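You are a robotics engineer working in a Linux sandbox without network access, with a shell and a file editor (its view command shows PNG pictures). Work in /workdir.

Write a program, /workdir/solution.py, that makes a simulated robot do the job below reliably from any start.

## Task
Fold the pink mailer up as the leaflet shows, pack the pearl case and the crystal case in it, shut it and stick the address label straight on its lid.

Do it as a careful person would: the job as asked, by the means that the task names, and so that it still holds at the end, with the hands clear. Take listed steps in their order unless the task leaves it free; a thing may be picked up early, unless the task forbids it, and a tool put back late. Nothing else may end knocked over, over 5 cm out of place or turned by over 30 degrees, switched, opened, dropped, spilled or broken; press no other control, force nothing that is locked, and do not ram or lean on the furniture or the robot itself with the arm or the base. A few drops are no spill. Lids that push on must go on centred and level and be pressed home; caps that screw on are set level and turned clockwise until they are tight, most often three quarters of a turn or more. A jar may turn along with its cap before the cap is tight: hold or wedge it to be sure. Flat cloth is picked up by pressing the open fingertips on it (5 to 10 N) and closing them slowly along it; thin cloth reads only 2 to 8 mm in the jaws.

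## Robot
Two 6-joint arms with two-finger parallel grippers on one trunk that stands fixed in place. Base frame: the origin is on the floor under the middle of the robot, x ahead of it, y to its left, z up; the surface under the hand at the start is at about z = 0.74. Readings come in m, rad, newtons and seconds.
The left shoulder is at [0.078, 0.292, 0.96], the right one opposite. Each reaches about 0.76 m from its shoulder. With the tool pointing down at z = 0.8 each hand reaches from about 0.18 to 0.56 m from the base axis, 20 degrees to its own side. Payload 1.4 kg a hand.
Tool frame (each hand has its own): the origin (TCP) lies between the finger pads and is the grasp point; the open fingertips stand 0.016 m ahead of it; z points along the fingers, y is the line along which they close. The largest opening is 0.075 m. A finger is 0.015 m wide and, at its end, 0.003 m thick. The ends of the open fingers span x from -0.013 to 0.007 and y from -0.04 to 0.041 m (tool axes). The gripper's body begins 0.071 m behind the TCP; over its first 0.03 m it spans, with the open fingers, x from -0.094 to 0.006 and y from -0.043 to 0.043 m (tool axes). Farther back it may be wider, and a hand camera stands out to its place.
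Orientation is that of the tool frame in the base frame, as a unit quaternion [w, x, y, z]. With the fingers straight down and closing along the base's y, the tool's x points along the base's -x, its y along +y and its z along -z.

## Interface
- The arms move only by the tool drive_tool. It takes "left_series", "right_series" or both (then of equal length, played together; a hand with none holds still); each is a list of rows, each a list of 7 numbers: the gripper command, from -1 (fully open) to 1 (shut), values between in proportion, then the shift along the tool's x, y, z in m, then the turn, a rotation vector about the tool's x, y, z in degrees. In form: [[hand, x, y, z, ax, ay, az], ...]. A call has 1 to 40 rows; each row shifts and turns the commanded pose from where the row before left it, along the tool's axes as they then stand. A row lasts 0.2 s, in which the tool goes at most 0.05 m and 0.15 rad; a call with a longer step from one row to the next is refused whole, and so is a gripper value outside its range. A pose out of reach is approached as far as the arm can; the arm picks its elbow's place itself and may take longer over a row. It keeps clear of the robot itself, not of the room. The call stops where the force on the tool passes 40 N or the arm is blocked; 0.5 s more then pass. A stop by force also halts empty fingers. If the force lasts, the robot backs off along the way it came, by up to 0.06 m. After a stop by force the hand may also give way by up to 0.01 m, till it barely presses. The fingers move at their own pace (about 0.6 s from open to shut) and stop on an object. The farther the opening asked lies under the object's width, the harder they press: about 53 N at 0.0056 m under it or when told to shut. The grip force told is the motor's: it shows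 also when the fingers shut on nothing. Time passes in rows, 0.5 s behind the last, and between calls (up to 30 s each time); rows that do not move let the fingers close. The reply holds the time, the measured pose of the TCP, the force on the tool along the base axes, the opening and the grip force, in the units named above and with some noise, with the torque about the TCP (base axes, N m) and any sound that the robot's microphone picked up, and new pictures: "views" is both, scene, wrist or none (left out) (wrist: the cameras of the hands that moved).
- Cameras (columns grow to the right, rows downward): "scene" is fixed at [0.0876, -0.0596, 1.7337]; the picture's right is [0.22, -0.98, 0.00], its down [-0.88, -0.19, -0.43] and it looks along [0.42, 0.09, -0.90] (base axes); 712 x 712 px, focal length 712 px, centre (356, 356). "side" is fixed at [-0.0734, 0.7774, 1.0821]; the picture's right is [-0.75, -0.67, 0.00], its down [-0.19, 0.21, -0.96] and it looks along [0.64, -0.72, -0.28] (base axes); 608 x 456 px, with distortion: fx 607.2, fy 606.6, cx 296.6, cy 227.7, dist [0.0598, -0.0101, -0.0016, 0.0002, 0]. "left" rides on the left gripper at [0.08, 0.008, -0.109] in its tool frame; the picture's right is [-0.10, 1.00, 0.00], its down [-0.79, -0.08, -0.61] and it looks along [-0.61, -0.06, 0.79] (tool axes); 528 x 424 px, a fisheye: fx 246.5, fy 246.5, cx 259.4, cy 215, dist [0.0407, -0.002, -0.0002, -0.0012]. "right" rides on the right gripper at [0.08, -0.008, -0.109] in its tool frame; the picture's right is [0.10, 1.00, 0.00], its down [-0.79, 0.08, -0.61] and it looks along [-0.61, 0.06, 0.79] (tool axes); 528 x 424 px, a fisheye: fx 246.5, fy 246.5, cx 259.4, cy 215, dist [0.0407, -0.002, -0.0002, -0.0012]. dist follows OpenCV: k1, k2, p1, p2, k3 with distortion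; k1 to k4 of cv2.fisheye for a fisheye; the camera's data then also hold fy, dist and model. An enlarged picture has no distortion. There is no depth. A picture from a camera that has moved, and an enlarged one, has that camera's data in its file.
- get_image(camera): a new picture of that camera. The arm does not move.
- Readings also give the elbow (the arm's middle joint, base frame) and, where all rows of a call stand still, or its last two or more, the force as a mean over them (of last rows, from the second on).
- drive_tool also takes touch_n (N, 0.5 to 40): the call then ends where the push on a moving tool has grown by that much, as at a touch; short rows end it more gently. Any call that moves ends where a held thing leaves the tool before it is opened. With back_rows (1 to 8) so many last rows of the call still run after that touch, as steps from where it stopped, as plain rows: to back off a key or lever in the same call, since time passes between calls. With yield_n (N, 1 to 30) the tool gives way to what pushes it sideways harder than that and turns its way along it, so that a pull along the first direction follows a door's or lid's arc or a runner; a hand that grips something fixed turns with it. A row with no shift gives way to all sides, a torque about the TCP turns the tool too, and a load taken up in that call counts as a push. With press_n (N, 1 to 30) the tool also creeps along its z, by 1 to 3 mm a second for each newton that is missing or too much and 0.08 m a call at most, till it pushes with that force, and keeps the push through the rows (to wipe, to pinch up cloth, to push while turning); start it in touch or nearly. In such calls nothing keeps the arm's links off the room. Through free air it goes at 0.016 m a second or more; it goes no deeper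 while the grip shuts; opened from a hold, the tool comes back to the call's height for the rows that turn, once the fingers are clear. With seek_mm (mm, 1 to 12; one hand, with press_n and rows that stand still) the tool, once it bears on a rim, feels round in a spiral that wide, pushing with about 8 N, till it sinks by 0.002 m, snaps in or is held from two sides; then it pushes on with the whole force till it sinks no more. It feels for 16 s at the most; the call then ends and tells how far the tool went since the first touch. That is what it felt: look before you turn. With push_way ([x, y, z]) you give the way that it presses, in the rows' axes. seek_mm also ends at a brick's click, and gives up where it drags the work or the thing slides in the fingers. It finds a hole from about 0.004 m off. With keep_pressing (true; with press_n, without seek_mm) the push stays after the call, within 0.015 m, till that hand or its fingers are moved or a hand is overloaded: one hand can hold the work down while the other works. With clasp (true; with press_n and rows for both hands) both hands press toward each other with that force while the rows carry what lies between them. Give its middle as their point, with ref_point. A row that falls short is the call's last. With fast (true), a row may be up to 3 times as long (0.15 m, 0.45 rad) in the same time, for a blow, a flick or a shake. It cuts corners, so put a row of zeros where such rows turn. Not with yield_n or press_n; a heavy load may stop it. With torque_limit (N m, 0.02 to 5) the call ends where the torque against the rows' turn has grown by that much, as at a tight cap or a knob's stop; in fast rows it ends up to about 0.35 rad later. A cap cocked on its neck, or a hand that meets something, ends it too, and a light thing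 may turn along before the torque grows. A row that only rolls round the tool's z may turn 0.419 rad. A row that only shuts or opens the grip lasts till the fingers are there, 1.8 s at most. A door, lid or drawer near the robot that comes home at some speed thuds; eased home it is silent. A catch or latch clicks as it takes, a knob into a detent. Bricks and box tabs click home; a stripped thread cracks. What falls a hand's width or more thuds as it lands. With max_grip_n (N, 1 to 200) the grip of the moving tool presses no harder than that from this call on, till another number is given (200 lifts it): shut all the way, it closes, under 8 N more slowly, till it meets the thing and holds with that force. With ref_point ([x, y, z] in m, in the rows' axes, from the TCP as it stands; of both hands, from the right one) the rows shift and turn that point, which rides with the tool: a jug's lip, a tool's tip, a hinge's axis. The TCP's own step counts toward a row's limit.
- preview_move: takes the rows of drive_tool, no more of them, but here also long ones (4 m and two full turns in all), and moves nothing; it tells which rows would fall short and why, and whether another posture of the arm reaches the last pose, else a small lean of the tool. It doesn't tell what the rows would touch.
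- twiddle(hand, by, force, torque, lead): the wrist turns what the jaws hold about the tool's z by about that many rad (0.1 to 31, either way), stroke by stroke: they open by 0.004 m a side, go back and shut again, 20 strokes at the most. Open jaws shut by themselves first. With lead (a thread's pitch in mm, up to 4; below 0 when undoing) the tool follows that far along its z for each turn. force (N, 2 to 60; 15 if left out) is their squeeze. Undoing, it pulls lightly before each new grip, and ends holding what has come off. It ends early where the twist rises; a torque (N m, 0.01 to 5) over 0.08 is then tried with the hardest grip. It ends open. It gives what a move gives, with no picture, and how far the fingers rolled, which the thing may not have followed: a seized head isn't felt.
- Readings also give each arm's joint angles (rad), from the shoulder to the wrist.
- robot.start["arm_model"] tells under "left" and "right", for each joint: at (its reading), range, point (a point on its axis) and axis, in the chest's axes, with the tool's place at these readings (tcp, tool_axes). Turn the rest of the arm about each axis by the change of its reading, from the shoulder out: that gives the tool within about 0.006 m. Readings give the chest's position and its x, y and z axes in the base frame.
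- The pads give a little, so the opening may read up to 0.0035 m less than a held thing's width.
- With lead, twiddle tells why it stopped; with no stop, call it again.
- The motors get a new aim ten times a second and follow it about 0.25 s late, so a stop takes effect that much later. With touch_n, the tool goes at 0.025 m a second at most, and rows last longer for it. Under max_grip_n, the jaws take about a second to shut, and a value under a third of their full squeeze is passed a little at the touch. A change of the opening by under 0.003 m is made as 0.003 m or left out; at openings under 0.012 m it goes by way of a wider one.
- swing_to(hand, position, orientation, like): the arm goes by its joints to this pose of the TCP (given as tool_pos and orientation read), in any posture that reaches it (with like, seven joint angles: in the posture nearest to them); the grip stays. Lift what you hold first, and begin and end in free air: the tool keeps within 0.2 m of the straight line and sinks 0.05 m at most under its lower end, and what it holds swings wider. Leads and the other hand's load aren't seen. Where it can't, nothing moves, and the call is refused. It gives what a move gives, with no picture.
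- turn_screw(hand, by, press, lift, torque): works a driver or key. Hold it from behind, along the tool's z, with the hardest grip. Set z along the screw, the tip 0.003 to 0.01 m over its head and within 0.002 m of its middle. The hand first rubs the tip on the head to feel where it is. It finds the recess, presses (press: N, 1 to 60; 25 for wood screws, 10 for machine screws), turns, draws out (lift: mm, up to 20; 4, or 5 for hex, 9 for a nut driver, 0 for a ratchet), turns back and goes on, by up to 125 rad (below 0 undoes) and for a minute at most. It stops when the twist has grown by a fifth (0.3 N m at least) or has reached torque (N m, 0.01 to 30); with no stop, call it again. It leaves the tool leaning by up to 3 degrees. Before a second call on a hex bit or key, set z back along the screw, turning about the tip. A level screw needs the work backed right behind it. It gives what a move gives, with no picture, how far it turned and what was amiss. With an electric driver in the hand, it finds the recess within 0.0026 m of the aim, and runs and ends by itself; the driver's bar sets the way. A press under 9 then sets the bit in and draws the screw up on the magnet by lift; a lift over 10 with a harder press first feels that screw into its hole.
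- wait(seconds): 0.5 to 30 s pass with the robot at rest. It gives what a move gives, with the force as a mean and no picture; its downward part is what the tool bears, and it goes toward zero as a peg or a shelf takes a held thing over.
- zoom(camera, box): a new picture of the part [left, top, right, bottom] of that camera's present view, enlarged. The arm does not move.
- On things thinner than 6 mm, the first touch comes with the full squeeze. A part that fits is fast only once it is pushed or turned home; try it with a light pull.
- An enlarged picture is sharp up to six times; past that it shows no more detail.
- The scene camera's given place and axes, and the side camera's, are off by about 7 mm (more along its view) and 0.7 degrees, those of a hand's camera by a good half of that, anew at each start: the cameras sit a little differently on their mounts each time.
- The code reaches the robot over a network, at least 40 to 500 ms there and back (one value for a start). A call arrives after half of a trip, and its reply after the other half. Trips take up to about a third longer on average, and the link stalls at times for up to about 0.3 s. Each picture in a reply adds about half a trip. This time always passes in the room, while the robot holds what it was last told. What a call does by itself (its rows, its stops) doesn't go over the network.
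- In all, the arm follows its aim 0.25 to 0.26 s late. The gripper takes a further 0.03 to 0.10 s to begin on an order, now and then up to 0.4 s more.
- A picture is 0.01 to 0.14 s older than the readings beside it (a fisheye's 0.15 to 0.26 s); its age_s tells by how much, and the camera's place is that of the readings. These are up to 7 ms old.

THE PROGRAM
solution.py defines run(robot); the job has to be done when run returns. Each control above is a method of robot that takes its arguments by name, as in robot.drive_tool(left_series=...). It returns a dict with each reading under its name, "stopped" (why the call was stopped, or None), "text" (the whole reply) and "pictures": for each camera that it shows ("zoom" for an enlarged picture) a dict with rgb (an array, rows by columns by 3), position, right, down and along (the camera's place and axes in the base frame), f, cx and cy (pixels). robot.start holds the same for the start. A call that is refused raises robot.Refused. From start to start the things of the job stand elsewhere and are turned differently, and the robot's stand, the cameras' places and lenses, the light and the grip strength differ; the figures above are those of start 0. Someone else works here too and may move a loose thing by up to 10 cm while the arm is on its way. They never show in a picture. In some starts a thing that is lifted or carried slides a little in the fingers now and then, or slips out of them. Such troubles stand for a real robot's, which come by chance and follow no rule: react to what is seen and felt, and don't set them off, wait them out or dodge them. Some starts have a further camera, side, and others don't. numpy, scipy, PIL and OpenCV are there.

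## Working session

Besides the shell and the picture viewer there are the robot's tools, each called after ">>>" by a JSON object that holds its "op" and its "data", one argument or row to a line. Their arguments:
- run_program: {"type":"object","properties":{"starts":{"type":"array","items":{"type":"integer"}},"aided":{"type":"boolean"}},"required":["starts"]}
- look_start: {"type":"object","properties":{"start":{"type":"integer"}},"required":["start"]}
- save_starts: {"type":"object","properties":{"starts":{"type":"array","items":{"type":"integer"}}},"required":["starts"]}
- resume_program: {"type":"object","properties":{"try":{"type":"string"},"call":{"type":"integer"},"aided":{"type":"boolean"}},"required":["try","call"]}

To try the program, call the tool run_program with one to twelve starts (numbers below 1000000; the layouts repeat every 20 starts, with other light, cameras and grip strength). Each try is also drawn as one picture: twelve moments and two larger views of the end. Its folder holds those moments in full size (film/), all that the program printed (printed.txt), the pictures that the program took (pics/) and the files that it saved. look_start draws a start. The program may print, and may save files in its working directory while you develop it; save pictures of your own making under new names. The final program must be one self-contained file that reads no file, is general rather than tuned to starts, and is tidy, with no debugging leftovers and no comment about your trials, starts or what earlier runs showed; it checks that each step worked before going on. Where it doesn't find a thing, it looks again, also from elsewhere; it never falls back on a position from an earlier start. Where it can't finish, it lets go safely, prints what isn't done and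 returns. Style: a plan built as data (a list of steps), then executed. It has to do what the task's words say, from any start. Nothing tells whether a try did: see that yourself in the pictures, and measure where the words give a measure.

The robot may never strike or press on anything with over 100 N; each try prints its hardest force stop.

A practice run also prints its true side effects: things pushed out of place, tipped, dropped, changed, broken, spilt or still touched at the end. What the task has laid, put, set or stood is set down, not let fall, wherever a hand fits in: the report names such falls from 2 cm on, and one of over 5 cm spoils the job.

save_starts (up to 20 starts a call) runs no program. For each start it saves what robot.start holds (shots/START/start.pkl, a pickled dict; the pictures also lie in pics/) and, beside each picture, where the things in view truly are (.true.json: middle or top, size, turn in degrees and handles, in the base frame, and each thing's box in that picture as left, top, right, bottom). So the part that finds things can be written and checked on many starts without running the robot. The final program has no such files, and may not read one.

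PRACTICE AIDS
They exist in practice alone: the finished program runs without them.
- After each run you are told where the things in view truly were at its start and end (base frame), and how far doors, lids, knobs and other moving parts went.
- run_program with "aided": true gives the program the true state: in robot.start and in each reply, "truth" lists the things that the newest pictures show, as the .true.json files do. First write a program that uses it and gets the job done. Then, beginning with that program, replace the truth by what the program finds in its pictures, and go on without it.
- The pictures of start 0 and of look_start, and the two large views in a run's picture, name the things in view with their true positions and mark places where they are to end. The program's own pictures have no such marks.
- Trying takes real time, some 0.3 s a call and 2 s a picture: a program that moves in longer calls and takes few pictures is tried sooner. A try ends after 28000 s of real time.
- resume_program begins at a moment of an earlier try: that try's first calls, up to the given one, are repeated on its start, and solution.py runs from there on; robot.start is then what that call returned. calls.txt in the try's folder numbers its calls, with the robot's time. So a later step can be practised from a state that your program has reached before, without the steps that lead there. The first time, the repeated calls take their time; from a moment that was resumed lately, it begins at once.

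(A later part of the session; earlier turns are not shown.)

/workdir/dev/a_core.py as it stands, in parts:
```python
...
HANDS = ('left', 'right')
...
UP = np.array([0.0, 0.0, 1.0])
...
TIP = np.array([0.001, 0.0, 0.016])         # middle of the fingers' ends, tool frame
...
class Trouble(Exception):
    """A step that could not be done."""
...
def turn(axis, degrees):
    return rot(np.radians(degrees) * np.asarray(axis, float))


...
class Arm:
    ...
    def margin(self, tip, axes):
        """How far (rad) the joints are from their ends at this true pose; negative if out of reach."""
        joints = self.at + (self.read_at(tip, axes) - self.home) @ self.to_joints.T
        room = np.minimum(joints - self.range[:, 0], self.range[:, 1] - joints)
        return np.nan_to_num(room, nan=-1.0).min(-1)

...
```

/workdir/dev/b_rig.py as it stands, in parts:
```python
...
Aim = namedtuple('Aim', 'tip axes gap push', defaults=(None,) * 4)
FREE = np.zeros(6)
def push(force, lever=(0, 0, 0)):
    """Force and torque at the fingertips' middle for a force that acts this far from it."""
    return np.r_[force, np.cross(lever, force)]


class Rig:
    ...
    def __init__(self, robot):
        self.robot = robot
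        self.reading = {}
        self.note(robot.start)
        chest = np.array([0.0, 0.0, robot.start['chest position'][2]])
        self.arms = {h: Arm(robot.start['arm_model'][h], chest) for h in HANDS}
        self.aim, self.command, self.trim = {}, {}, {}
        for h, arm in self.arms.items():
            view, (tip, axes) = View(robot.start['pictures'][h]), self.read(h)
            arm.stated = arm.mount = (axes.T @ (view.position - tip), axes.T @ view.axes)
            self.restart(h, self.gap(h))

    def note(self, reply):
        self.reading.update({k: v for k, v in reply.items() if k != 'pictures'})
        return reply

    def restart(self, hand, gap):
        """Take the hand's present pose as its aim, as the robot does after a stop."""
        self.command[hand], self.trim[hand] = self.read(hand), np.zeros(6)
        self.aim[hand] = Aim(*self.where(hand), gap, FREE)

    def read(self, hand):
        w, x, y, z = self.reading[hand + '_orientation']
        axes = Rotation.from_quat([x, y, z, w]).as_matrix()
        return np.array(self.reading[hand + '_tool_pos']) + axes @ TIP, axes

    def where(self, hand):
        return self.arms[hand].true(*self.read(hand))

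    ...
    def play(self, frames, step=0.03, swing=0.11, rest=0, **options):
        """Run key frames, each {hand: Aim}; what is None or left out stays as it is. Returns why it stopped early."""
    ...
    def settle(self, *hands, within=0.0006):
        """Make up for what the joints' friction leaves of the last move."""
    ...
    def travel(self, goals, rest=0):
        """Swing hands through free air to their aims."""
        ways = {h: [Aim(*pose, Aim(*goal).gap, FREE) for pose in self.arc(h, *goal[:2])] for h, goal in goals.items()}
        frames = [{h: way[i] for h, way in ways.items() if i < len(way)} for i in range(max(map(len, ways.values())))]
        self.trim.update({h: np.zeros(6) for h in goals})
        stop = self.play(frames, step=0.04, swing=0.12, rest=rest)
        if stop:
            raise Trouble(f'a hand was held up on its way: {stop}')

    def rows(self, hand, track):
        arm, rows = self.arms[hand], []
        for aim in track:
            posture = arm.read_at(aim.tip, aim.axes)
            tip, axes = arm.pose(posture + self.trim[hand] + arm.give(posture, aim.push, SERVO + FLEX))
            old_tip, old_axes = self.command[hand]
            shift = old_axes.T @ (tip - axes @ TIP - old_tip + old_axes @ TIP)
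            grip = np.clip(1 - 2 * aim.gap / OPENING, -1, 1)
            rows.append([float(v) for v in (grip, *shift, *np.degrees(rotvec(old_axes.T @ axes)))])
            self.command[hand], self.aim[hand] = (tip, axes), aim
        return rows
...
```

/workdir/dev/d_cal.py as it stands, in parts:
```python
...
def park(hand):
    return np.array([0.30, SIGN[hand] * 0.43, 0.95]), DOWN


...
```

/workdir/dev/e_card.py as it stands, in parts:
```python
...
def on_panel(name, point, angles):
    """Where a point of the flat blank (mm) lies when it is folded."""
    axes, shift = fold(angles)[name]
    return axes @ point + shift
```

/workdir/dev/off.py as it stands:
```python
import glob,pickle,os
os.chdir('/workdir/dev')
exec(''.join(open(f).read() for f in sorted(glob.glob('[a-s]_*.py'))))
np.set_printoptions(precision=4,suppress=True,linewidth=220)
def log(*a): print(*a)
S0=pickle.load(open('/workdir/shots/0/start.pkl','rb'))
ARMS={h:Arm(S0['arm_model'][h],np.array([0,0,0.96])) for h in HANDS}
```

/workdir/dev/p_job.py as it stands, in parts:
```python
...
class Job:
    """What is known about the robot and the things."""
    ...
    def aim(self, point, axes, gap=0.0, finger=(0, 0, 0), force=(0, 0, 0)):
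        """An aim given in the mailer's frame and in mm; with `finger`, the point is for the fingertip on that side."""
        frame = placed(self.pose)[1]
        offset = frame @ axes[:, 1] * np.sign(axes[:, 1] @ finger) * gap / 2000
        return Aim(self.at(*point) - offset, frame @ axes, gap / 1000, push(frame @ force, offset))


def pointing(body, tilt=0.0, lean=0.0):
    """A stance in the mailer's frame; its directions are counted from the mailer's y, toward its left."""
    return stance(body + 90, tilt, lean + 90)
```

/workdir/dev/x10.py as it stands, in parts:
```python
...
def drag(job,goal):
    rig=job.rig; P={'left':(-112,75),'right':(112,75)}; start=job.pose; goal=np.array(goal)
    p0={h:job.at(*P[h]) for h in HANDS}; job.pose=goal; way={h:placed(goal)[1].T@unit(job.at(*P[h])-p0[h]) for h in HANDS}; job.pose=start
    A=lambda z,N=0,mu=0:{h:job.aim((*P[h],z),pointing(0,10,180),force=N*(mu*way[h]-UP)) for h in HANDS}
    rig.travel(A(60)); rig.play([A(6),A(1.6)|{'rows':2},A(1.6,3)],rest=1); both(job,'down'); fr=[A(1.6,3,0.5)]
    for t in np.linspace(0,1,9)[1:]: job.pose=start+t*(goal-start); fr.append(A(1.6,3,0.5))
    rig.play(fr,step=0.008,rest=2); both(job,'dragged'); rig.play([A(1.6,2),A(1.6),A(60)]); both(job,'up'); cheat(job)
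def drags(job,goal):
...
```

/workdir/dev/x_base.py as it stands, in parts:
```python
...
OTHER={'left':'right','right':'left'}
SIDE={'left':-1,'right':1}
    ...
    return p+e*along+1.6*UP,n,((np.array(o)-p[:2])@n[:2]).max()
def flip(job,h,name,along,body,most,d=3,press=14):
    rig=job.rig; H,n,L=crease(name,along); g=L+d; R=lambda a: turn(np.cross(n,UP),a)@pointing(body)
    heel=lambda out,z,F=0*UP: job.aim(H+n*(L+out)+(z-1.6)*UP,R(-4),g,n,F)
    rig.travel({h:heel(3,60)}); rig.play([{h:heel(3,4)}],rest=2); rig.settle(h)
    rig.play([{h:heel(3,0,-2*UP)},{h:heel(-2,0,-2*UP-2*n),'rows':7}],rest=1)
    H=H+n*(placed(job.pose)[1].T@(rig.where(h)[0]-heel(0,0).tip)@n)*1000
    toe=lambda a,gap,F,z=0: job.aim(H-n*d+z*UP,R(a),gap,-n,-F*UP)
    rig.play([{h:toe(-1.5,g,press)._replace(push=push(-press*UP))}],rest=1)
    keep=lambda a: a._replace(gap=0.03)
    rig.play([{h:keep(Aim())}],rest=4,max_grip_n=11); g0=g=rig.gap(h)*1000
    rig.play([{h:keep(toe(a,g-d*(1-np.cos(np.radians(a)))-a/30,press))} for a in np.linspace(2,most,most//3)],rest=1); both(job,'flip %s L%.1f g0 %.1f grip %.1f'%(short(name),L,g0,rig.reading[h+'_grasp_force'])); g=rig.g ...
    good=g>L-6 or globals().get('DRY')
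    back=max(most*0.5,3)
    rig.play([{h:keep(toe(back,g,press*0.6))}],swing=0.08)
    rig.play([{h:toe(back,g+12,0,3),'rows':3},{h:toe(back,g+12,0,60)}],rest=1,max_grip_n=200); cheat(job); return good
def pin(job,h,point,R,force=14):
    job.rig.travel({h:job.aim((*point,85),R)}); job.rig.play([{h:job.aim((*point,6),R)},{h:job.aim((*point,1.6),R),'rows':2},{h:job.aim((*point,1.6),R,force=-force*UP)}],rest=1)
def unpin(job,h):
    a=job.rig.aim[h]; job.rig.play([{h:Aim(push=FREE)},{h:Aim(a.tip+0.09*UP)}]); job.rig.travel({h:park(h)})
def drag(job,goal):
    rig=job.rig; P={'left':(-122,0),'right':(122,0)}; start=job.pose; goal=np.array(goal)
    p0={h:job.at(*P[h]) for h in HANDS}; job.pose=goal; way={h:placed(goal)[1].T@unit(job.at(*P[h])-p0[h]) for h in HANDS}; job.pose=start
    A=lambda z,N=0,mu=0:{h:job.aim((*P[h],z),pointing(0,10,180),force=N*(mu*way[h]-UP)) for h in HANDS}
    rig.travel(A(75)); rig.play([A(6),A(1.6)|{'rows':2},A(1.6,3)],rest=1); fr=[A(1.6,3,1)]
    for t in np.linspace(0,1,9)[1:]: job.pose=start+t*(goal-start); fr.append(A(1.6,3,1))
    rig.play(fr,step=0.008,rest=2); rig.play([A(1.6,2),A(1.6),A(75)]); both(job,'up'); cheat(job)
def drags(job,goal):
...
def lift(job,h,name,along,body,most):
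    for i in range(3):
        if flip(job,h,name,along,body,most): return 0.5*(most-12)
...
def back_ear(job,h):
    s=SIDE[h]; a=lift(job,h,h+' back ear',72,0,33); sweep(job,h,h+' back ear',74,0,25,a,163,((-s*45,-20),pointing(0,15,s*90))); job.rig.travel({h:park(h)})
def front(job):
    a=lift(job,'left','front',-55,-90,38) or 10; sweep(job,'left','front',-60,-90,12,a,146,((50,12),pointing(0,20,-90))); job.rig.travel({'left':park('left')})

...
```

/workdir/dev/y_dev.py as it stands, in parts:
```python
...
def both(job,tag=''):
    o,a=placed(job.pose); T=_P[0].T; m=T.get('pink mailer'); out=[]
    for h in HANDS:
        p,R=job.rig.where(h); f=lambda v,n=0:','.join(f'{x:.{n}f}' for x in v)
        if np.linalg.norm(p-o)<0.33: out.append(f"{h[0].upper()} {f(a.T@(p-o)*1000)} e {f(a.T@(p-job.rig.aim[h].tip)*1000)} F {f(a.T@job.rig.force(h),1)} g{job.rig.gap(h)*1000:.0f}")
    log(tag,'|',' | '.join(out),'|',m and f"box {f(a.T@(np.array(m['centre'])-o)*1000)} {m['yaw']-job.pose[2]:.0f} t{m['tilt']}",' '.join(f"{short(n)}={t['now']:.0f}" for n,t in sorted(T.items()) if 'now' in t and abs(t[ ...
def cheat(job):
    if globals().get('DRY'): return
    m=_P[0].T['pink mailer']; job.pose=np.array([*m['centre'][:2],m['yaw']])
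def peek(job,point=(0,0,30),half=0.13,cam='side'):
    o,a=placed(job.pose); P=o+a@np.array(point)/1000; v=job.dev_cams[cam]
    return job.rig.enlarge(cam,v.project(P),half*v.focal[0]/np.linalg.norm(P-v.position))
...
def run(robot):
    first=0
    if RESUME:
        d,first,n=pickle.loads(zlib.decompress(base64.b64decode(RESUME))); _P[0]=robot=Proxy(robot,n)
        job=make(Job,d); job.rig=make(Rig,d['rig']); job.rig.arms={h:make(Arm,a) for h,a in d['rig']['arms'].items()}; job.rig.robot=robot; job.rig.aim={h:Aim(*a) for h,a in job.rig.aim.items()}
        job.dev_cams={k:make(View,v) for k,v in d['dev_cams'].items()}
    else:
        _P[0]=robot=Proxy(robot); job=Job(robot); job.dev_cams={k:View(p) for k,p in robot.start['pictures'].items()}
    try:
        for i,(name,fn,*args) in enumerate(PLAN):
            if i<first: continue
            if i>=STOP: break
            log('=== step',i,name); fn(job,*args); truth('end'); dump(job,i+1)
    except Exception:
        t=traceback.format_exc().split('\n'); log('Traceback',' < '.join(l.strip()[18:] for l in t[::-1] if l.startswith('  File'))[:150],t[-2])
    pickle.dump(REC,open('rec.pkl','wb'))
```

```bash
cd /workdir/dev; python3 - <<'E'
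s=open('x_base.py').read()
s=s.replace("P={'left':(-112,75),'right':(112,75)}","P={'left':(-122,0),'right':(122,0)}").replace("((-s*45,0),pointing(0,25,s*90))","((-s*45,-20),pointing(0,15,s*90))")
s=s.replace("((45,25),pointing(20,30,-60))","((50,12),pointing(0,20,-90))").replace("'front',-55,-90,12,a,143","'front',-60,-90,12,a,146")
s=s.replace("rig.travel(A(60)); rig.play([A(6)","rig.travel(A(75)); rig.play([A(6)").replace("A(1.6),A(60)]","A(1.6),A(75)]")
s+='''
def front_ear(job,h):
    rig=job.rig; s=SIDE[h]; R=pointing(s*90,38,-s*90); r=30
    def at(a,off=0,F=0,z=0,wide=None):
        c,n=np.cos(np.radians(a)),np.sin(np.radians(a)); normal=np.array([-s*n,c,0])
        p=np.array([s*(89.4+r*c+6),-54+r*n-4*np.clip(c*3,0,1),23+z])-normal*(1+off)
        gap=wide or min(60,p[1]+55.5+np.interp(a,[90,135],[14,0])) if a>60 else 45
        return job.aim(p,R,gap,Y,F*normal)
    rig.travel({h:at(0,10,0,55)}); pin(job,OTHER[h],(-s*45,-10),pointing(0,15,s*90)); rig.play([{h:at(0,10)}],rest=1)
    rig.play([{h:at(a,0,np.interp(a,[0,110,135],[.4,1,0]))} for a in range(0,136,9)],rest=1); both(job,'swept')
    rig.play([{h:at(150),'rows':2},{h:at(163)._replace(gap=0.012),'rows':2}],rest=2); both(job,'pressed'); rig.robot.wait(seconds=7)
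    rig.play([{h:at(a,1),'rows':2} for a in(150,130,110,95)]+[{h:at(92,6)},{h:at(92,6,0,50)}],rest=1); both(job,'rest'); unpin(job,OTHER[h]); rig.travel({h:park(h)}); cheat(job)
def ear_hold(job,wall,lean,gap,F=0,z=0,r=21,y=73):
    return job.aim(on_panel('right back ear',np.array([89.4+r,y,0.8]),{'back':wall,'right back ear':90})+z*UP,pointing(0,lean,180),gap,force=-F*UP)
def back(job):
    rig=job.rig; h='right'; G=lambda *a,**k:{h:ear_hold(job,*a,**k)}
    rig.travel(G(0,-8,26,z=50)); rig.play([G(0,-8,26)],rest=1); rig.settle(h); rig.play([G(0,-8,0)],rest=3,max_grip_n=200); both(job,'gripped')
    rig.play([G(a,a-8,0,3) for a in range(0,61,5)],rest=2); both(job,'up'); rig.robot.wait(seconds=7)
    rig.play([G(a,a-8,0,1) for a in range(60,31,-7)],rest=1); rig.play([G(32,24,20)],rest=2); both(job,'open'); cheat(job)
    rig.play([G(31,-8,20)],rest=1); rig.settle(h); rig.play([G(31,-8,0)],rest=3); both(job,'gripped')
    start=job.pose; goal=np.array([0.42,0,-90]); fr=[]
    for t in np.linspace(0,1,13): job.pose=start+t*(goal-start); a=31+t*60; fr.append(G(a,a-39,0,3))
    rig.play(fr+[G(91,52,0,8)],rest=2); both(job,'held'); cheat(job); peek(job)
def chain(o,t,i,r,off):
    a=np.radians([o,o+t,o+t+i]); d=np.c_[np.cos(a),np.sin(a)]
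    return np.array([92,0.8])+54.6*d[0]+5.8*d[1]+r*d[2]+off*np.array([d[2,1],-d[2,0]])
def side(job,h):
    rig=job.rig; s=SIDE[h]
    def at(p,tilt,gap): return {h:job.aim((s*p[0],0,p[1]),turn(Y,s*tilt)@pointing(0,32,180),gap,-s*X)}
    rig.travel(at((212,70),45,0)); rig.play([at((210,7),45,0)],rest=1); both(job,'behind')
    way=[((196,8),45,0),((192,22),45,0),((185,36),45,0),(chain(22,11,31,40,2),45,20),(chain(37,17,36,38,2),45,50),(chain(55,30,40,36,1),45,50),(chain(72,38,43,36,1),45,52),(chain(90,45,45,35,1),45,54),
         (chain(90,60,60,35,1),30,44),(chain(90,75,75,36,1),15,27),(chain(90,85,85,40,1),4,14)]
    for w in way:
        rig.play([at(*w)],step=0.007,swing=0.07,rest=1); both(job,'w %d %d'%tuple(w[0]))
        if w[2] in(52,27): peek(job)
    rig.play([{h:job.aim((s*89,0,14),pointing(0,32,180),0)}],rest=4,max_grip_n=30); both(job,'pinched'); peek(job)
def swap(job):
    rig=job.rig; rig.play([{'left':Aim(push=push(-8*UP))}]); a=rig.aim['right']
    rig.play([{'right':Aim(gap=0.016,push=FREE),'rows':3},{'right':Aim(a.tip-0.07*a.axes[:,2]+0.03*UP)}]); both(job,'swapped'); cheat(job)
'''
open('x_base.py','w').write(s)
E
cat > x11.py <<'E'
PLAN=[('cal',calibrate),('drag',drags,(0.322,0.0,-90)),('inner',inner),('ear',back_ear,'left'),('ear',back_ear,'right'),('drag',drags,(0.37,0.0,-90)),('front',front),('ear',front_ear,'right'),('ear',front_ear,'left'),('back',back),('side',side,'left'),('swap',swap),('side',side,'right')]
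E
./bld -r 035 5 x_base.py x11.py; ./dry
```

```text
resume: try 035_start15 call 119
built 52444
Traceback , line 300, in play < , line 739, in _rec < , line 776, in flip < , line 800, in lift < , line 817, in front < , line 755, in run sol.Trouble: a pose lies out of the left arm's reach
```

```bash
cd /workdir/dev; cat > t_r2.py <<'E'
exec(open('off.py').read())
job=Job.__new__(Job)
for yb in (0,0.04,0.08):
  for xb in (0.34,0.355,0.37):
    job.pose=np.array([xb,yb,-90]); out=[]
    for a in(20,25,30,35,40,45,50):
        H=np.array([-60,-50,1.6]); n=np.array([0,-1,0]); R=turn(np.cross(n,UP),a)@pointing(-90)
        m=job.aim(H,R,55,-n); out.append(ARMS['left'].margin(m.tip,m.axes))
    print(yb,xb,np.round(out,2))
E
python3 t_r2.py
```

```text
0 0.34 [ 0.6   0.5   0.39  0.27  0.14  0.01 -0.13]
0 0.355 [ 0.57  0.46  0.34  0.22  0.08 -0.06 -0.22]
0 0.37 [ 0.53  0.41  0.29  0.16  0.02 -0.14 -0.34]
0.04 0.34 [ 0.66  0.55  0.44  0.33  0.21  0.09 -0.04]
0.04 0.355 [ 0.62  0.51  0.4   0.28  0.16  0.03 -0.11]
0.04 0.37 [ 0.59  0.47  0.35  0.23  0.1  -0.04 -0.19]
0.08 0.34 [0.7  0.59 0.48 0.37 0.26 0.14 0.02]
0.08 0.355 [ 0.67  0.56  0.44  0.33  0.21  0.09 -0.04]
0.08 0.37 [ 0.63  0.52  0.4   0.28  0.16  0.03 -0.11]
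```

```bash
cd /workdir/dev; sed -i "s/'front',-55,-90,38)/'front',-60,-90,32)/" x_base.py; sed -i 's/(0.37,0.0,-90)/(0.365,0.0,-90)/' x11.py; ./bld -r 035 5 x_base.py x11.py; ./dry
```

```text
resume: try 035_start15 call 119
built 52445
dry ok
```

>>> {"op": "resume_program", "data": {
  "try": "035_start15",
  "call": 119,
  "aided": true
}}

```text
start 15: the program ran to its end; ended at 565 s after 109 calls; force stops 1, the hardest at 40 N; side effects: parcel right back ear is still touched; parcel left back ear is still touched; picture: runs/036_start15/film.png
truly, at the start (base frame, m): pink mailer middle [0.354, 0.019, 0.741], turned -81.0 degrees; pearl case middle [0.572, 0.284, 0.748], turned 77.0 degrees; pink mailer inside top [0.358, 0.019, 0.742], turned -81.0 degrees; crystal case middle [0.456, 0.288, 0.748], turned 117.0 degrees; address label middle [0.562, -0.215, 0.815], turned -54.0 degrees; pink mailer right front ear middle [0.294, -0.104, 0.741], turned to -0.0 degrees (shut 90.0, open 0.0); pink mailer right outer wall middle [0.372, -0.1, 0.741], turned to -0.0 degrees (shut 90.0, open 0.0); pink mailer right wall top middle [0.377, -0.129, 0.741], turned to 0.0 degrees (shut 90.0, open 0.0); pink mailer right inner wall middle [0.382, -0.158, 0.741], turned to 0.0 degrees (shut 90.0, open 0.0); pink mailer front wall middle [0.276, 0.006, 0.741], turned to 0.0 degrees (shut 90.0, open 0.0); pink mailer right back ear middle [0.448, -0.08, 0.741], turned to 0.0 degrees (shut 90.0, open 0.0); pink mailer back wall middle [0.433, 0.031, 0.741], turned to -0.0 degrees (shut 90.0, open 0.0); pink mailer left inner wall middle [0.327, 0.196, 0.741], turned to 0.0 degrees (shut 90.0, open 0.0); pink mailer left wall top middle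 [0.331, 0.166, 0.741], turned to 0.0 degrees (shut 90.0, open 0.0); pink mailer left outer wall middle [0.336, 0.137, 0.741], turned to -0.0 degrees (shut 90.0, open 0.0); pink mailer right lid wing middle [0.527, -0.058, 0.741], turned to 0.0 degrees (shut 90.0, open 0.0)
truly, at the end (base frame, m): pink mailer middle [0.422, 0.002, 0.741], turned -89.0 degrees; pearl case middle [0.572, 0.284, 0.748], turned 77.0 degrees; pink mailer inside top [0.426, 0.003, 0.742], turned -89.0 degrees; crystal case middle [0.456, 0.288, 0.748], turned 117.0 degrees; address label middle [0.562, -0.215, 0.815], turned -54.0 degrees; pink mailer left outer wall middle [0.42, 0.122, 0.742], turned to 1.0 degrees (shut 90.0, open 0.0); pink mailer right back ear middle [0.462, -0.086, 0.773], turned to 89.6 degrees (shut 90.0, open 0.0); pink mailer right outer wall middle [0.424, -0.117, 0.741], turned to 0.2 degrees (shut 90.0, open 0.0); pink mailer left back ear middle [0.459, 0.093, 0.773], turned to 88.9 degrees (shut 90.0, open 0.0); pink mailer left front ear middle [0.362, 0.113, 0.766], turned to 5.1 degrees (shut 90.0, open 0.0); pink mailer right front ear middle [0.366, -0.11, 0.766], turned to 4.2 degrees (shut 90.0, open 0.0); pink mailer left wall top middle [0.419, 0.152, 0.742], turned to 3.8 degrees (shut 90.0, open 0.0); pink mailer right wall top middle [0.424, -0.147, 0.742], turned to 2.9 degrees (shut 90.0, open 0.0); pink mailer left inner wall middle [0.419, 0.159, 0.769], turned to 76.1 degrees (shut 90.0, open 0.0); pink mailer right inner wall middle [0.425, -0.155, 0.768], turned to 74.9 degrees (shut 90.0, open 0.0); pink mailer front wall middle [0.362, 0.001, 0.767], turned to 73.3 degrees (shut 90.0, open 0.0)
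truly, parts that move: pink mailer right front ear turns from 90 (shut) to 0 (open) degrees: -0 at the start, -9.6 to 16.1 on the way, 4.2 at the end; pink mailer right outer wall turns from 90 (shut) to 0 (open) degrees: -0 at the start, -2.6 to 3.1 on the way, 0.2 at the end; pink mailer right wall top turns from 90 (shut) to 0 (open) degrees: 0 at the start, -2.2 to 13.7 on the way, 2.9 at the end; pink mailer right inner wall turns from 90 (shut) to 0 (open) degrees: 0 at the start, 0 to 142.5 on the way, 74.9 at the end; pink mailer front wall turns from 90 (shut) to 0 (open) degrees: 0 at the start, 0 to 140.7 on the way, 73.3 at the end; pink mailer right back ear turns from 90 (shut) to 0 (open) degrees: 0 at the start, -0.1 to 159.8 on the way, 89.6 at the end; pink mailer back wall turns from 90 (shut) to 0 (open) degrees: -0 at the start, -0.4 to 69.9 on the way, 69.9 at the end; pink mailer left inner wall turns from 90 (shut) to 0 (open) degrees: 0 at the start, 0 to 140.7 on the way, 76.1 at the end
```

```bash
cd /workdir/dev; W=260 ./lg | grep -v ' T end'
```

```text
/workdir/runs/036_start15
[119] === step 5 drag
[123] up | L -123,0,74 e -1,0,-1 F 0.6,0.9,-0.7 g0 | R 121,1,75 e -1,1,-0 F -0.5,-0.9,-0.9 g0 | box -0,-6,1 1 t0 lbe=87 liw=21 rbe=95 riw=18
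[124] === step 6 front
[133] flip f L53.9 g0 55.9 grip 0.1 | L -58,-63,11 e 2,3,-5 F 3.3,3.8,19.1 g41 | box 1,5,1 -1 t0 fw=9 lbe=87 liw=21 rbe=95
[143]   !! ['stopped in row 10 (left hand): the force on the tool passed its limit at 40 N (the readings are from after the stop); the commanded pose is now the measured one']
[143] flip f L53.9 g0 56.2 grip 0.0 | L -61,-70,15 e 0,0,0 F 0.7,1.3,2.3 g50 | box 1,9,1 0 t0 fw=13 lbe=87 liw=21 rbe=95
[150] swept f | L -58,-18,24 e 2,1,-2 F -0.2,-3.4,5.5 g0 | R 52,12,-1 e 2,-0,-3 F 1.8,0.9,22.0 g0 | box -2,4,1 -3 t0 fw=140 lbe=87 lfe=-8 rbe=87 rfe=-8 riw=19
[152] rest | L -57,-70,92 e 3,2,-5 F -0.9,0.6,-1.2 g0 | R 52,11,-1 e 2,-1,-3 F 1.8,1.0,22.8 g0 | box -2,4,1 -3 t0 fw=83 rbe=87 riw=19
[155] === step 7 ear
[160] swept | L -42,-7,-2 e 3,3,-3 F -3.2,0.8,26.9 g0 | R 87,-63,18 e 12,-19,-5 F 3.3,-4.0,1.0 g23 | box 0,0,2 1 t1 fw=105 lbe=87 liw=21 rfe=16 riw=19 row=-3 rwt=2
[161] pressed | L -42,-7,-2 e 3,3,-4 F -2.1,1.9,24.8 g0 | R 76,-61,19 e 9,-11,-4 F 1.8,-0.6,0.0 g12 | box 0,0,2 1 t0 fw=103 lbe=87 liw=21 rfe=15 riw=19 rwt=2
[163] rest | L -41,-4,-2 e 4,6,-4 F -2.7,0.4,24.9 g0 | R 103,-48,72 e 1,-1,-1 F 0.5,-0.2,-0.1 g44 | box 1,6,1 4 t0 fw=83 lbe=87 liw=21 rfe=5 riw=19
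[166] === step 8 ear
[171] swept | L -84,-62,13 e -9,-18,-10 F -2.7,-5.0,0.8 g23 | R 48,-13,-1 e 3,-3,-3 F 2.5,1.7,24.4 g0 | box 1,1,2 -1 t1 fw=106 lfe=17 liw=21 low=-3 lwt=2 rbe=87 rfe=4 riw=19
[172] pressed | L -72,-58,14 e -5,-8,-9 F -1.1,-1.4,-0.3 g12 | R 48,-13,-1 e 3,-3,-3 F 1.7,1.5,24.0 g0 | box 1,1,2 -1 t1 fw=105 lfe=16 liw=21 low=-2 lwt=2 rbe=87 rfe=4 riw=19
[174] rest | L -98,-48,67 e 3,-1,-6 F 0.6,-0.2,0.0 g44 | R 48,-11,-2 e 3,-1,-3 F 1.2,2.1,24.9 g0 | box 1,4,1 -3 t0 fw=83 lfe=5 liw=21 rbe=87 rfe=4 riw=19
[177] === step 9 back
[183] gripped | R 89,72,22 e -0,-1,-0 F -0.9,0.8,0.3 g2 | box 1,-1,1 0 t0 fw=83 lbe=87 rbe=89 rfe=4 riw=19
[184] up | R 90,43,28 e 1,-1,-2 F 1.5,-2.0,6.9 g2 | box 1,0,1 1 t0 bw=60 fw=83 lbe=87 l=-2 rbe=91 rfe=4 riw=19
[187] open | R 89,57,28 e 0,-1,-1 F 0.7,-0.2,-0.5 g20 | box -0,7,26 1 t28 bw=29 fw=83 lbe=87 rbe=90 rfe=4 riw=19
[190] gripped | R 89,59,29 e -0,-1,-0 F -0.5,0.3,0.2 g2 | box 1,-1,26 0 t28 bw=29 fw=83 lbe=87 rbe=90 rfe=4 riw=19
[191] held | R 88,34,21 e -1,3,0 F 0.3,-4.1,15.9 g2 | box -3,3,1 1 t0 bw=63 fw=83 lbe=87 rbe=91 rfe=4 riw=19
[192] === step 10 side
[194] behind | L -206,5,3 e 4,5,-4 F -0.1,-0.7,2.2 g0 | R 91,30,21 e -1,3,0 F -0.2,-2.9,14.3 g2 | box 0,1,1 0 t0 bw=63 fw=83 liw=21 rbe=91 rfe=4 riw=19
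[195] w 196 8 | L -191,5,4 e 5,5,-4 F 0.3,1.1,-0.8 g0 | R 91,30,21 e -1,3,0 F -0.0,-2.4,14.1 g2 | box 0,1,1 0 t0 bw=63 lfe=5 liw=21 rbe=91 rfe=4 riw=19
[196] w 192 22 | L -188,5,17 e 4,5,-5 F 0.1,0.4,-0.7 g0 | R 91,30,21 e -1,4,0 F -0.3,-2.1,13.7 g2 | box 0,1,2 0 t0 bw=63 lfe=5 liw=26 low=3 lwt=2 rbe=91 rfe=4 riw=19
[197] w 185 36 | L -182,4,31 e 3,4,-5 F -0.8,-0.3,-0.8 g0 | R 91,30,21 e -2,4,0 F 0.5,-2.5,13.5 g2 | box 0,1,2 0 t1 bw=63 lfe=6 liw=34 low=3 lwt=5 rbe=91 rfe=4 riw=19
[198] w 166 59 | L -173,3,45 e 1,3,-8 F -0.8,0.2,-1.5 g20 | R 91,30,21 e -1,4,0 F 0.8,-3.3,13.4 g2 | box 1,-0,5 0 t2 bw=63 lfe=6 liw=52 low=4 lwt=13 rbe=93 rfe=4 riw=19 row=2
[199] w 141 76 | L -155,4,54 e 4,4,-5 F -0.9,0.8,-1.5 g50 | R 91,30,21 e -1,4,0 F -0.4,-2.2,12.1 g2 | box 2,-1,4 1 t2 bw=63 lbe=87 lfe=6 liw=42 lwt=4 rbe=93 rfe=4 riw=19 row=2
[200] w 103 81 | L -121,5,59 e 1,5,-5 F -1.1,1.1,0.7 g50 | R 91,30,21 e -1,4,0 F -0.6,-1.2,12.4 g2 | box 2,-1,3 1 t1 bw=63 lbe=87 lfe=6 liw=93 low=4 lwt=15 rbe=93 rfe=4 riw=19
[201] w 75 75 | L -92,5,54 e 2,5,-3 F -1.4,-0.7,0.7 g53 | R 92,30,21 e -1,4,0 F 0.2,-1.9,11.8 g2 | box 2,-1,3 2 t1 bw=63 lbe=87 lfe=6 liw=135 low=3 lwt=12 rbe=93 rfe=4 riw=19
[203] w 52 60 | L -67,5,42 e 5,5,0 F 0.1,-0.8,2.1 g53 | R 92,30,21 e -1,4,0 F 0.7,-0.9,11.1 g2 | box 2,-1,2 1 t0 bw=63 lbe=89 lfe=5 liw=141 low=-2 lwt=9 rbe=92 rfe=4 riw=19
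[204] w 56 41 | L -68,6,30 e 7,6,-0 F 0.2,-0.2,-0.1 g44 | R 92,30,21 e -1,4,0 F -0.8,-1.4,12.7 g2 | box 2,-1,2 1 t0 bw=63 lbe=94 lfe=5 liw=134 low=-2 lwt=8 rbe=92 rfe=4 riw=19
[205] w 67 26 | L -75,5,21 e 6,5,-2 F 0.6,0.2,0.4 g27 | R 92,30,21 e -1,4,0 F 0.5,-0.7,12.5 g2 | box 2,-0,2 1 t1 bw=63 lbe=94 lfe=5 liw=76 lwt=4 rbe=92 rfe=4 riw=19
[207] w 78 16 | L -81,4,15 e 5,4,-2 F -0.5,-0.6,0.1 g14 | R 92,30,21 e -1,4,0 F -0.3,-1.1,13.0 g2 | box 2,-0,2 1 t1 bw=63 lbe=94 lfe=5 liw=76 lwt=4 rbe=92 rfe=4 riw=19
[208] pinched | L -84,6,13 e 5,6,-1 F -0.5,-0.6,0.9 g1 | R 92,31,21 e -1,4,0 F -0.2,-1.8,12.6 g2 | box 2,-0,1 1 t0 bw=63 lbe=92 lfe=5 liw=76 lwt=4 rbe=91 rfe=4 riw=19
[209] === step 11 swap
[211] swapped | L -88,2,7 e 1,2,-7 F 0.1,-0.8,5.3 g1 | R 90,-27,93 e -2,2,-2 F 0.0,0.6,0.2 g16 | box 2,-0,1 1 t0 bw=68 fw=76 lbe=90 lfe=5 liw=76 lwt=4 rbe=90 rfe=4
[211] === step 12 side
[213] behind | L -90,4,7 e 1,2,-7 F 0.2,0.4,5.9 g1 | R 211,0,6 e 1,0,-1 F 0.4,0.6,0.4 g0 | box 0,0,1 0 t0 bw=69 fw=76 lbe=90 lfe=5 liw=76 lwt=4 riw=19
[214] w 196 8 | L -90,4,7 e 1,2,-7 F -0.2,-0.1,5.6 g1 | R 197,-0,6 e 1,-0,-2 F -0.2,0.6,0.5 g0 | box 0,0,1 0 t0 bw=69 fw=76 lbe=90 lfe=5 liw=76 lwt=4 rfe=4 riw=19
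[215] w 192 22 | L -90,4,7 e 1,2,-7 F -0.2,0.5,6.1 g1 | R 194,0,22 e 2,0,-0 F 0.2,1.2,-0.7 g0 | box 0,0,1 0 t0 bw=69 fw=76 lbe=90 lfe=5 liw=76 lwt=4 rfe=4 riw=25 row=3
[216] w 185 36 | L -90,4,7 e 1,2,-7 F 0.5,0.1,6.5 g1 | R 187,0,34 e 2,0,-2 F 0.6,0.3,-1.7 g0 | box 0,0,2 0 t1 bw=70 fw=76 lbe=90 lfe=5 liw=76 lwt=4 rfe=4 riw=34 row=3 rwt=5
[217] w 166 59 | L -90,4,6 e 1,2,-8 F -0.1,0.5,5.0 g1 | R 177,-0,51 e 3,-0,-2 F 1.0,0.7,-0.7 g20 | box -1,0,6 0 t3 bw=70 fw=76 lbe=91 lfe=5 liw=76 low=3 lwt=4 rfe=4 riw=50 row=3 rwt=12
[218] w 141 76 | L -90,3,6 e 1,1,-8 F 0.5,0.6,5.5 g1 | R 161,-0,58 e 2,-0,-1 F 0.2,-0.7,0.6 g50 | box -1,0,1 -1 t0 fw=73 lbe=90 lfe=5 liw=76 lwt=4 rbe=90 rfe=4 riw=44 row=3 rwt=6
[219] w 103 81 | L -91,3,6 e 0,1,-8 F 1.1,0.2,5.5 g1 | R 126,0,60 e 4,0,-3 F 2.1,-0.8,-0.3 g50 | box -1,-1,1 -1 t0 lbe=90 lfe=5 liw=76 lwt=4 rbe=90 rfe=4 riw=86 row=3 rwt=14
[220] w 75 75 | L -91,3,6 e 0,1,-8 F -0.6,-0.2,5.6 g1 | R 97,1,56 e 3,1,-1 F 1.7,-0.8,2.3 g53 | box -1,-1,1 -1 t0 lbe=90 lfe=5 liw=76 lwt=4 rbe=90 rfe=4 riw=126 row=3 rwt=11
[222] w 52 60 | L -91,3,6 e 0,1,-8 F 0.3,0.5,5.7 g1 | R 73,0,43 e 1,0,1 F 0.6,-0.9,1.4 g53 | box -2,-1,1 -1 t0 lbe=90 lfe=5 liw=76 lwt=4 rbe=90 rfe=4 riw=142 rwt=8
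[223] w 56 41 | L -91,3,6 e 0,1,-8 F 0.5,-0.3,6.3 g1 | R 74,2,33 e -2,2,2 F -1.4,1.0,0.1 g44 | box -2,-1,1 -1 t0 fw=73 lbe=90 lfe=5 liw=76 lwt=4 rbe=90 rfe=4 riw=132 rwt=7
[224] w 67 26 | L -91,3,6 e 0,1,-8 F -0.2,-0.2,5.0 g1 | R 81,1,24 e 0,1,1 F 0.4,-1.2,-0.3 g27 | box -2,-1,1 -1 t0 fw=73 lbe=90 lfe=5 liw=76 lwt=4 rbe=91 rfe=4 riw=75 rwt=3
[226] w 78 16 | L -91,3,6 e 0,1,-8 F 0.8,-0.1,4.4 g1 | R 86,0,17 e 1,0,1 F 0.5,-1.4,-0.6 g14 | box -2,-1,1 -1 t0 fw=73 lbe=89 lfe=5 liw=76 lwt=4 rbe=91 rfe=4 riw=75 rwt=3
[227] pinched | L -91,2,6 e 0,0,-8 F -0.1,0.8,6.4 g1 | R 89,2,16 e 0,2,2 F 0.1,-2.0,2.2 g2 | box -1,-1,1 -1 t0 fw=73 lbe=89 lfe=5 liw=76 lwt=4 rbe=90 rfe=4 riw=75 rwt=3
```

```bash
cd /workdir/dev; python3 - <<'E'
s=open('x_base.py').read()
s=s.replace("def flip(job,h,name,along,body,most,d=3,press=14)","def flip(job,h,name,along,body,most,d=3,press=12)")
s=s.replace("a=lift(job,'left','front',-60,-90,32) or 10;","flip(job,'left','front',-60,-90,32); a=9;")
s=s.replace("def front_ear(job,h):","""def hold_front(job,h):
    rig=job.rig; s=SIDE[h]; R=turn(X,4)@pointing(s*90,32,-s*90); G=lambda gap,z,F=0:{h:job.aim((s*42,-54.3-z*.07,25+z),R,gap,force=-F*UP)}
    rig.travel(G(32,55)); rig.play([G(32,0)],rest=1); rig.play([G(0,0)],rest=2,max_grip_n=30); rig.play([G(0,0,4)])
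def let_go(job,h,gap=0.024,up=0.07):
    a=job.rig.aim[h]; job.rig.play([{h:Aim(push=FREE)},{h:Aim(gap=gap),'rows':3},{h:Aim(a.tip+up*UP)}]); job.rig.travel({h:park(h)})
def front_ear(job,h):""")
s=s.replace("pin(job,OTHER[h],(-s*45,-10),pointing(0,15,s*90)); rig.play([{h:at(0,10)}]","hold_front(job,OTHER[h]); rig.play([{h:at(0,10)}]")
s=s.replace("{h:at(92,6,0,50)}],rest=1); both(job,'rest'); unpin(job,OTHER[h])","{h:at(92,6,0,50)}],rest=1); both(job,'rest'); let_go(job,OTHER[h])")
s=s.replace("    rig.travel(G(0,-8,26,z=50));","    hold_front(job,'left'); cheat(job); rig.travel(G(0,-8,26,z=50));")
s=s.replace("""    start=job.pose; goal=np.array([0.42,0,-90]); fr=[]
    for t in np.linspace(0,1,13): job.pose=start+t*(goal-start); a=31+t*60; fr.append(G(a,a-39,0,3))
    rig.play(fr+[G(91,52,0,8)],rest=2); both(job,'held'); cheat(job); peek(job)""","""    rig.play([G(a,a-39,0,3) for a in range(31,92,5)]+[G(91,52,0,6)],rest=2); both(job,'held'); let_go(job,'left'); both(job,'alone'); cheat(job); peek(job)""")
open('x_base.py','w').write(s)
s=open('b_rig.py').read()
s=s.replace("""            raise Trouble(f'a hand was held up on its way: {stop}')
""","""            raise Trouble(f'a hand was held up on its way: {stop}')
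        for h in self.adrift & set(goals):
            self.anchor(h)

    def anchor(self, hand):
        \"\"\"Give the hand its present command anew as an absolute pose, since a stop leaves it unknown.\"\"\"
        tip, axes = self.command[hand]
        x, y, z, w = Rotation.from_matrix(axes).as_quat().tolist()
        self.note(self.robot.swing_to(hand=hand, position=(tip - axes @ TIP).tolist(), orientation=[w, x, y, z],
                                      like=list(self.reading[hand + '_joint angles'])))
        self.adrift.discard(hand)
""").replace("self.aim, self.command, self.trim = {}, {}, {}","self.aim, self.command, self.trim, self.adrift = {}, {}, {}, set()").replace("""        self.aim[hand] = Aim(*self.where(hand), gap, FREE)
""","""        self.aim[hand] = Aim(*self.where(hand), gap, FREE)
        self.adrift.add(hand)
""")
open('b_rig.py','w').write(s)
s=open('y_dev.py').read()
s=s.replace("job.rig.robot=robot;","job.rig.robot=robot; job.rig.__dict__.setdefault('adrift',set(HANDS));")
open('y_dev.py','w').write(s)
s=open('dry').read()
s=s.replace("    def wait(s","    def swing_to(s,hand,position,orientation,like=None): s.r[hand+'_orientation']=orientation; s.r[hand+'_tool_pos']=position; return s.rep()\n    def wait(s")
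open('dry','w').write(s)
E
./bld -r 036 7 x_base.py x11.py; ./dry
```

```text
resume: try 036_start15 call 155
built 53672
dry ok
```

>>> {"op": "resume_program", "data": {
  "try": "036_start15",
  "call": 155,
  "aided": true
}}

```text
start 15: the program ran to its end; ended at 601 s after 85 calls; force stops 1, the hardest at 40 N; side effects: parcel right back ear is still touched; parcel left side is still touched; parcel left inner is still touched; picture: runs/037_start15/film.png
truly, at the start (base frame, m): pink mailer middle [0.354, 0.019, 0.741], turned -81.0 degrees; pearl case middle [0.572, 0.284, 0.748], turned 77.0 degrees; pink mailer inside top [0.358, 0.019, 0.742], turned -81.0 degrees; crystal case middle [0.456, 0.288, 0.748], turned 117.0 degrees; address label middle [0.562, -0.215, 0.815], turned -54.0 degrees; pink mailer right front ear middle [0.294, -0.104, 0.741], turned to -0.0 degrees (shut 90.0, open 0.0); pink mailer right outer wall middle [0.372, -0.1, 0.741], turned to -0.0 degrees (shut 90.0, open 0.0); pink mailer right wall top middle [0.377, -0.129, 0.741], turned to 0.0 degrees (shut 90.0, open 0.0); pink mailer right inner wall middle [0.382, -0.158, 0.741], turned to 0.0 degrees (shut 90.0, open 0.0); pink mailer front wall middle [0.276, 0.006, 0.741], turned to 0.0 degrees (shut 90.0, open 0.0); pink mailer right back ear middle [0.448, -0.08, 0.741], turned to 0.0 degrees (shut 90.0, open 0.0); pink mailer back wall middle [0.433, 0.031, 0.741], turned to -0.0 degrees (shut 90.0, open 0.0); pink mailer left inner wall middle [0.327, 0.196, 0.741], turned to 0.0 degrees (shut 90.0, open 0.0); pink mailer left wall top middle [0.331, 0.166, 0.741], turned to 0.0 degrees (shut 90.0, open 0.0); pink mailer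 left outer wall middle [0.336, 0.137, 0.741], turned to -0.0 degrees (shut 90.0, open 0.0); pink mailer right lid wing middle [0.527, -0.058, 0.741], turned to 0.0 degrees (shut 90.0, open 0.0)
truly, at the end (base frame, m): pink mailer middle [0.384, -0.004, 0.741], turned -93.0 degrees; pearl case middle [0.572, 0.284, 0.748], turned 77.0 degrees; pink mailer inside top [0.388, -0.004, 0.742], turned -93.0 degrees; crystal case middle [0.456, 0.288, 0.748], turned 117.0 degrees; address label middle [0.562, -0.215, 0.815], turned -54.0 degrees; pink mailer left inner wall middle [0.388, 0.083, 0.772], turned to 121.7 degrees (shut 90.0, open 0.0); pink mailer left outer wall middle [0.389, 0.088, 0.769], turned to 90.4 degrees (shut 90.0, open 0.0); pink mailer left wall top middle [0.388, 0.085, 0.797], turned to 57.8 degrees (shut 90.0, open 0.0); pink mailer right back ear middle [0.409, -0.094, 0.768], turned to 92.3 degrees (shut 90.0, open 0.0); pink mailer left back ear middle [0.419, 0.084, 0.767], turned to 89.9 degrees (shut 90.0, open 0.0); pink mailer left front ear middle [0.356, 0.087, 0.769], turned to 89.9 degrees (shut 90.0, open 0.0); pink mailer right front ear middle [0.346, -0.088, 0.769], turned to 97.1 degrees (shut 90.0, open 0.0); pink mailer right outer wall middle [0.377, -0.123, 0.741], turned to 0.1 degrees (shut 90.0, open 0.0); pink mailer right wall top middle [0.376, -0.153, 0.741], turned to -1.4 degrees (shut 90.0, open 0.0); pink mailer right lid wing middle [0.433, -0.109, 0.848], turned to 0.4 degrees (shut 90.0, open 0.0); pink mailer left lid wing middle [0.444, 0.095, 0.848], turned to 0.3 degrees (shut 90.0, open 0.0)
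truly, parts that move: pink mailer right front ear turns from 90 (shut) to 0 (open) degrees: -0 at the start, -9.6 to 163.8 on the way, 97.1 at the end; pink mailer right outer wall turns from 90 (shut) to 0 (open) degrees: -0 at the start, -1.6 to 0.3 on the way, 0.1 at the end; pink mailer right wall top turns from 90 (shut) to 0 (open) degrees: 0 at the start, -3.1 to 0.1 on the way, -1.4 at the end; pink mailer right inner wall turns from 90 (shut) to 0 (open) degrees: 0 at the start, 0 to 18.9 on the way, 17.9 at the end; pink mailer front wall turns from 90 (shut) to 0 (open) degrees: 0 at the start, 0 to 140.7 on the way, 83.5 at the end; pink mailer right back ear turns from 90 (shut) to 0 (open) degrees: 0 at the start, 0 to 100.3 on the way, 92.3 at the end; pink mailer back wall turns from 90 (shut) to 0 (open) degrees: -0 at the start, -0.4 to 89.3 on the way, 88.9 at the end; pink mailer left inner wall turns from 90 (shut) to 0 (open) degrees: 0 at the start, 0 to 133.2 on the way, 121.7 at the end
```

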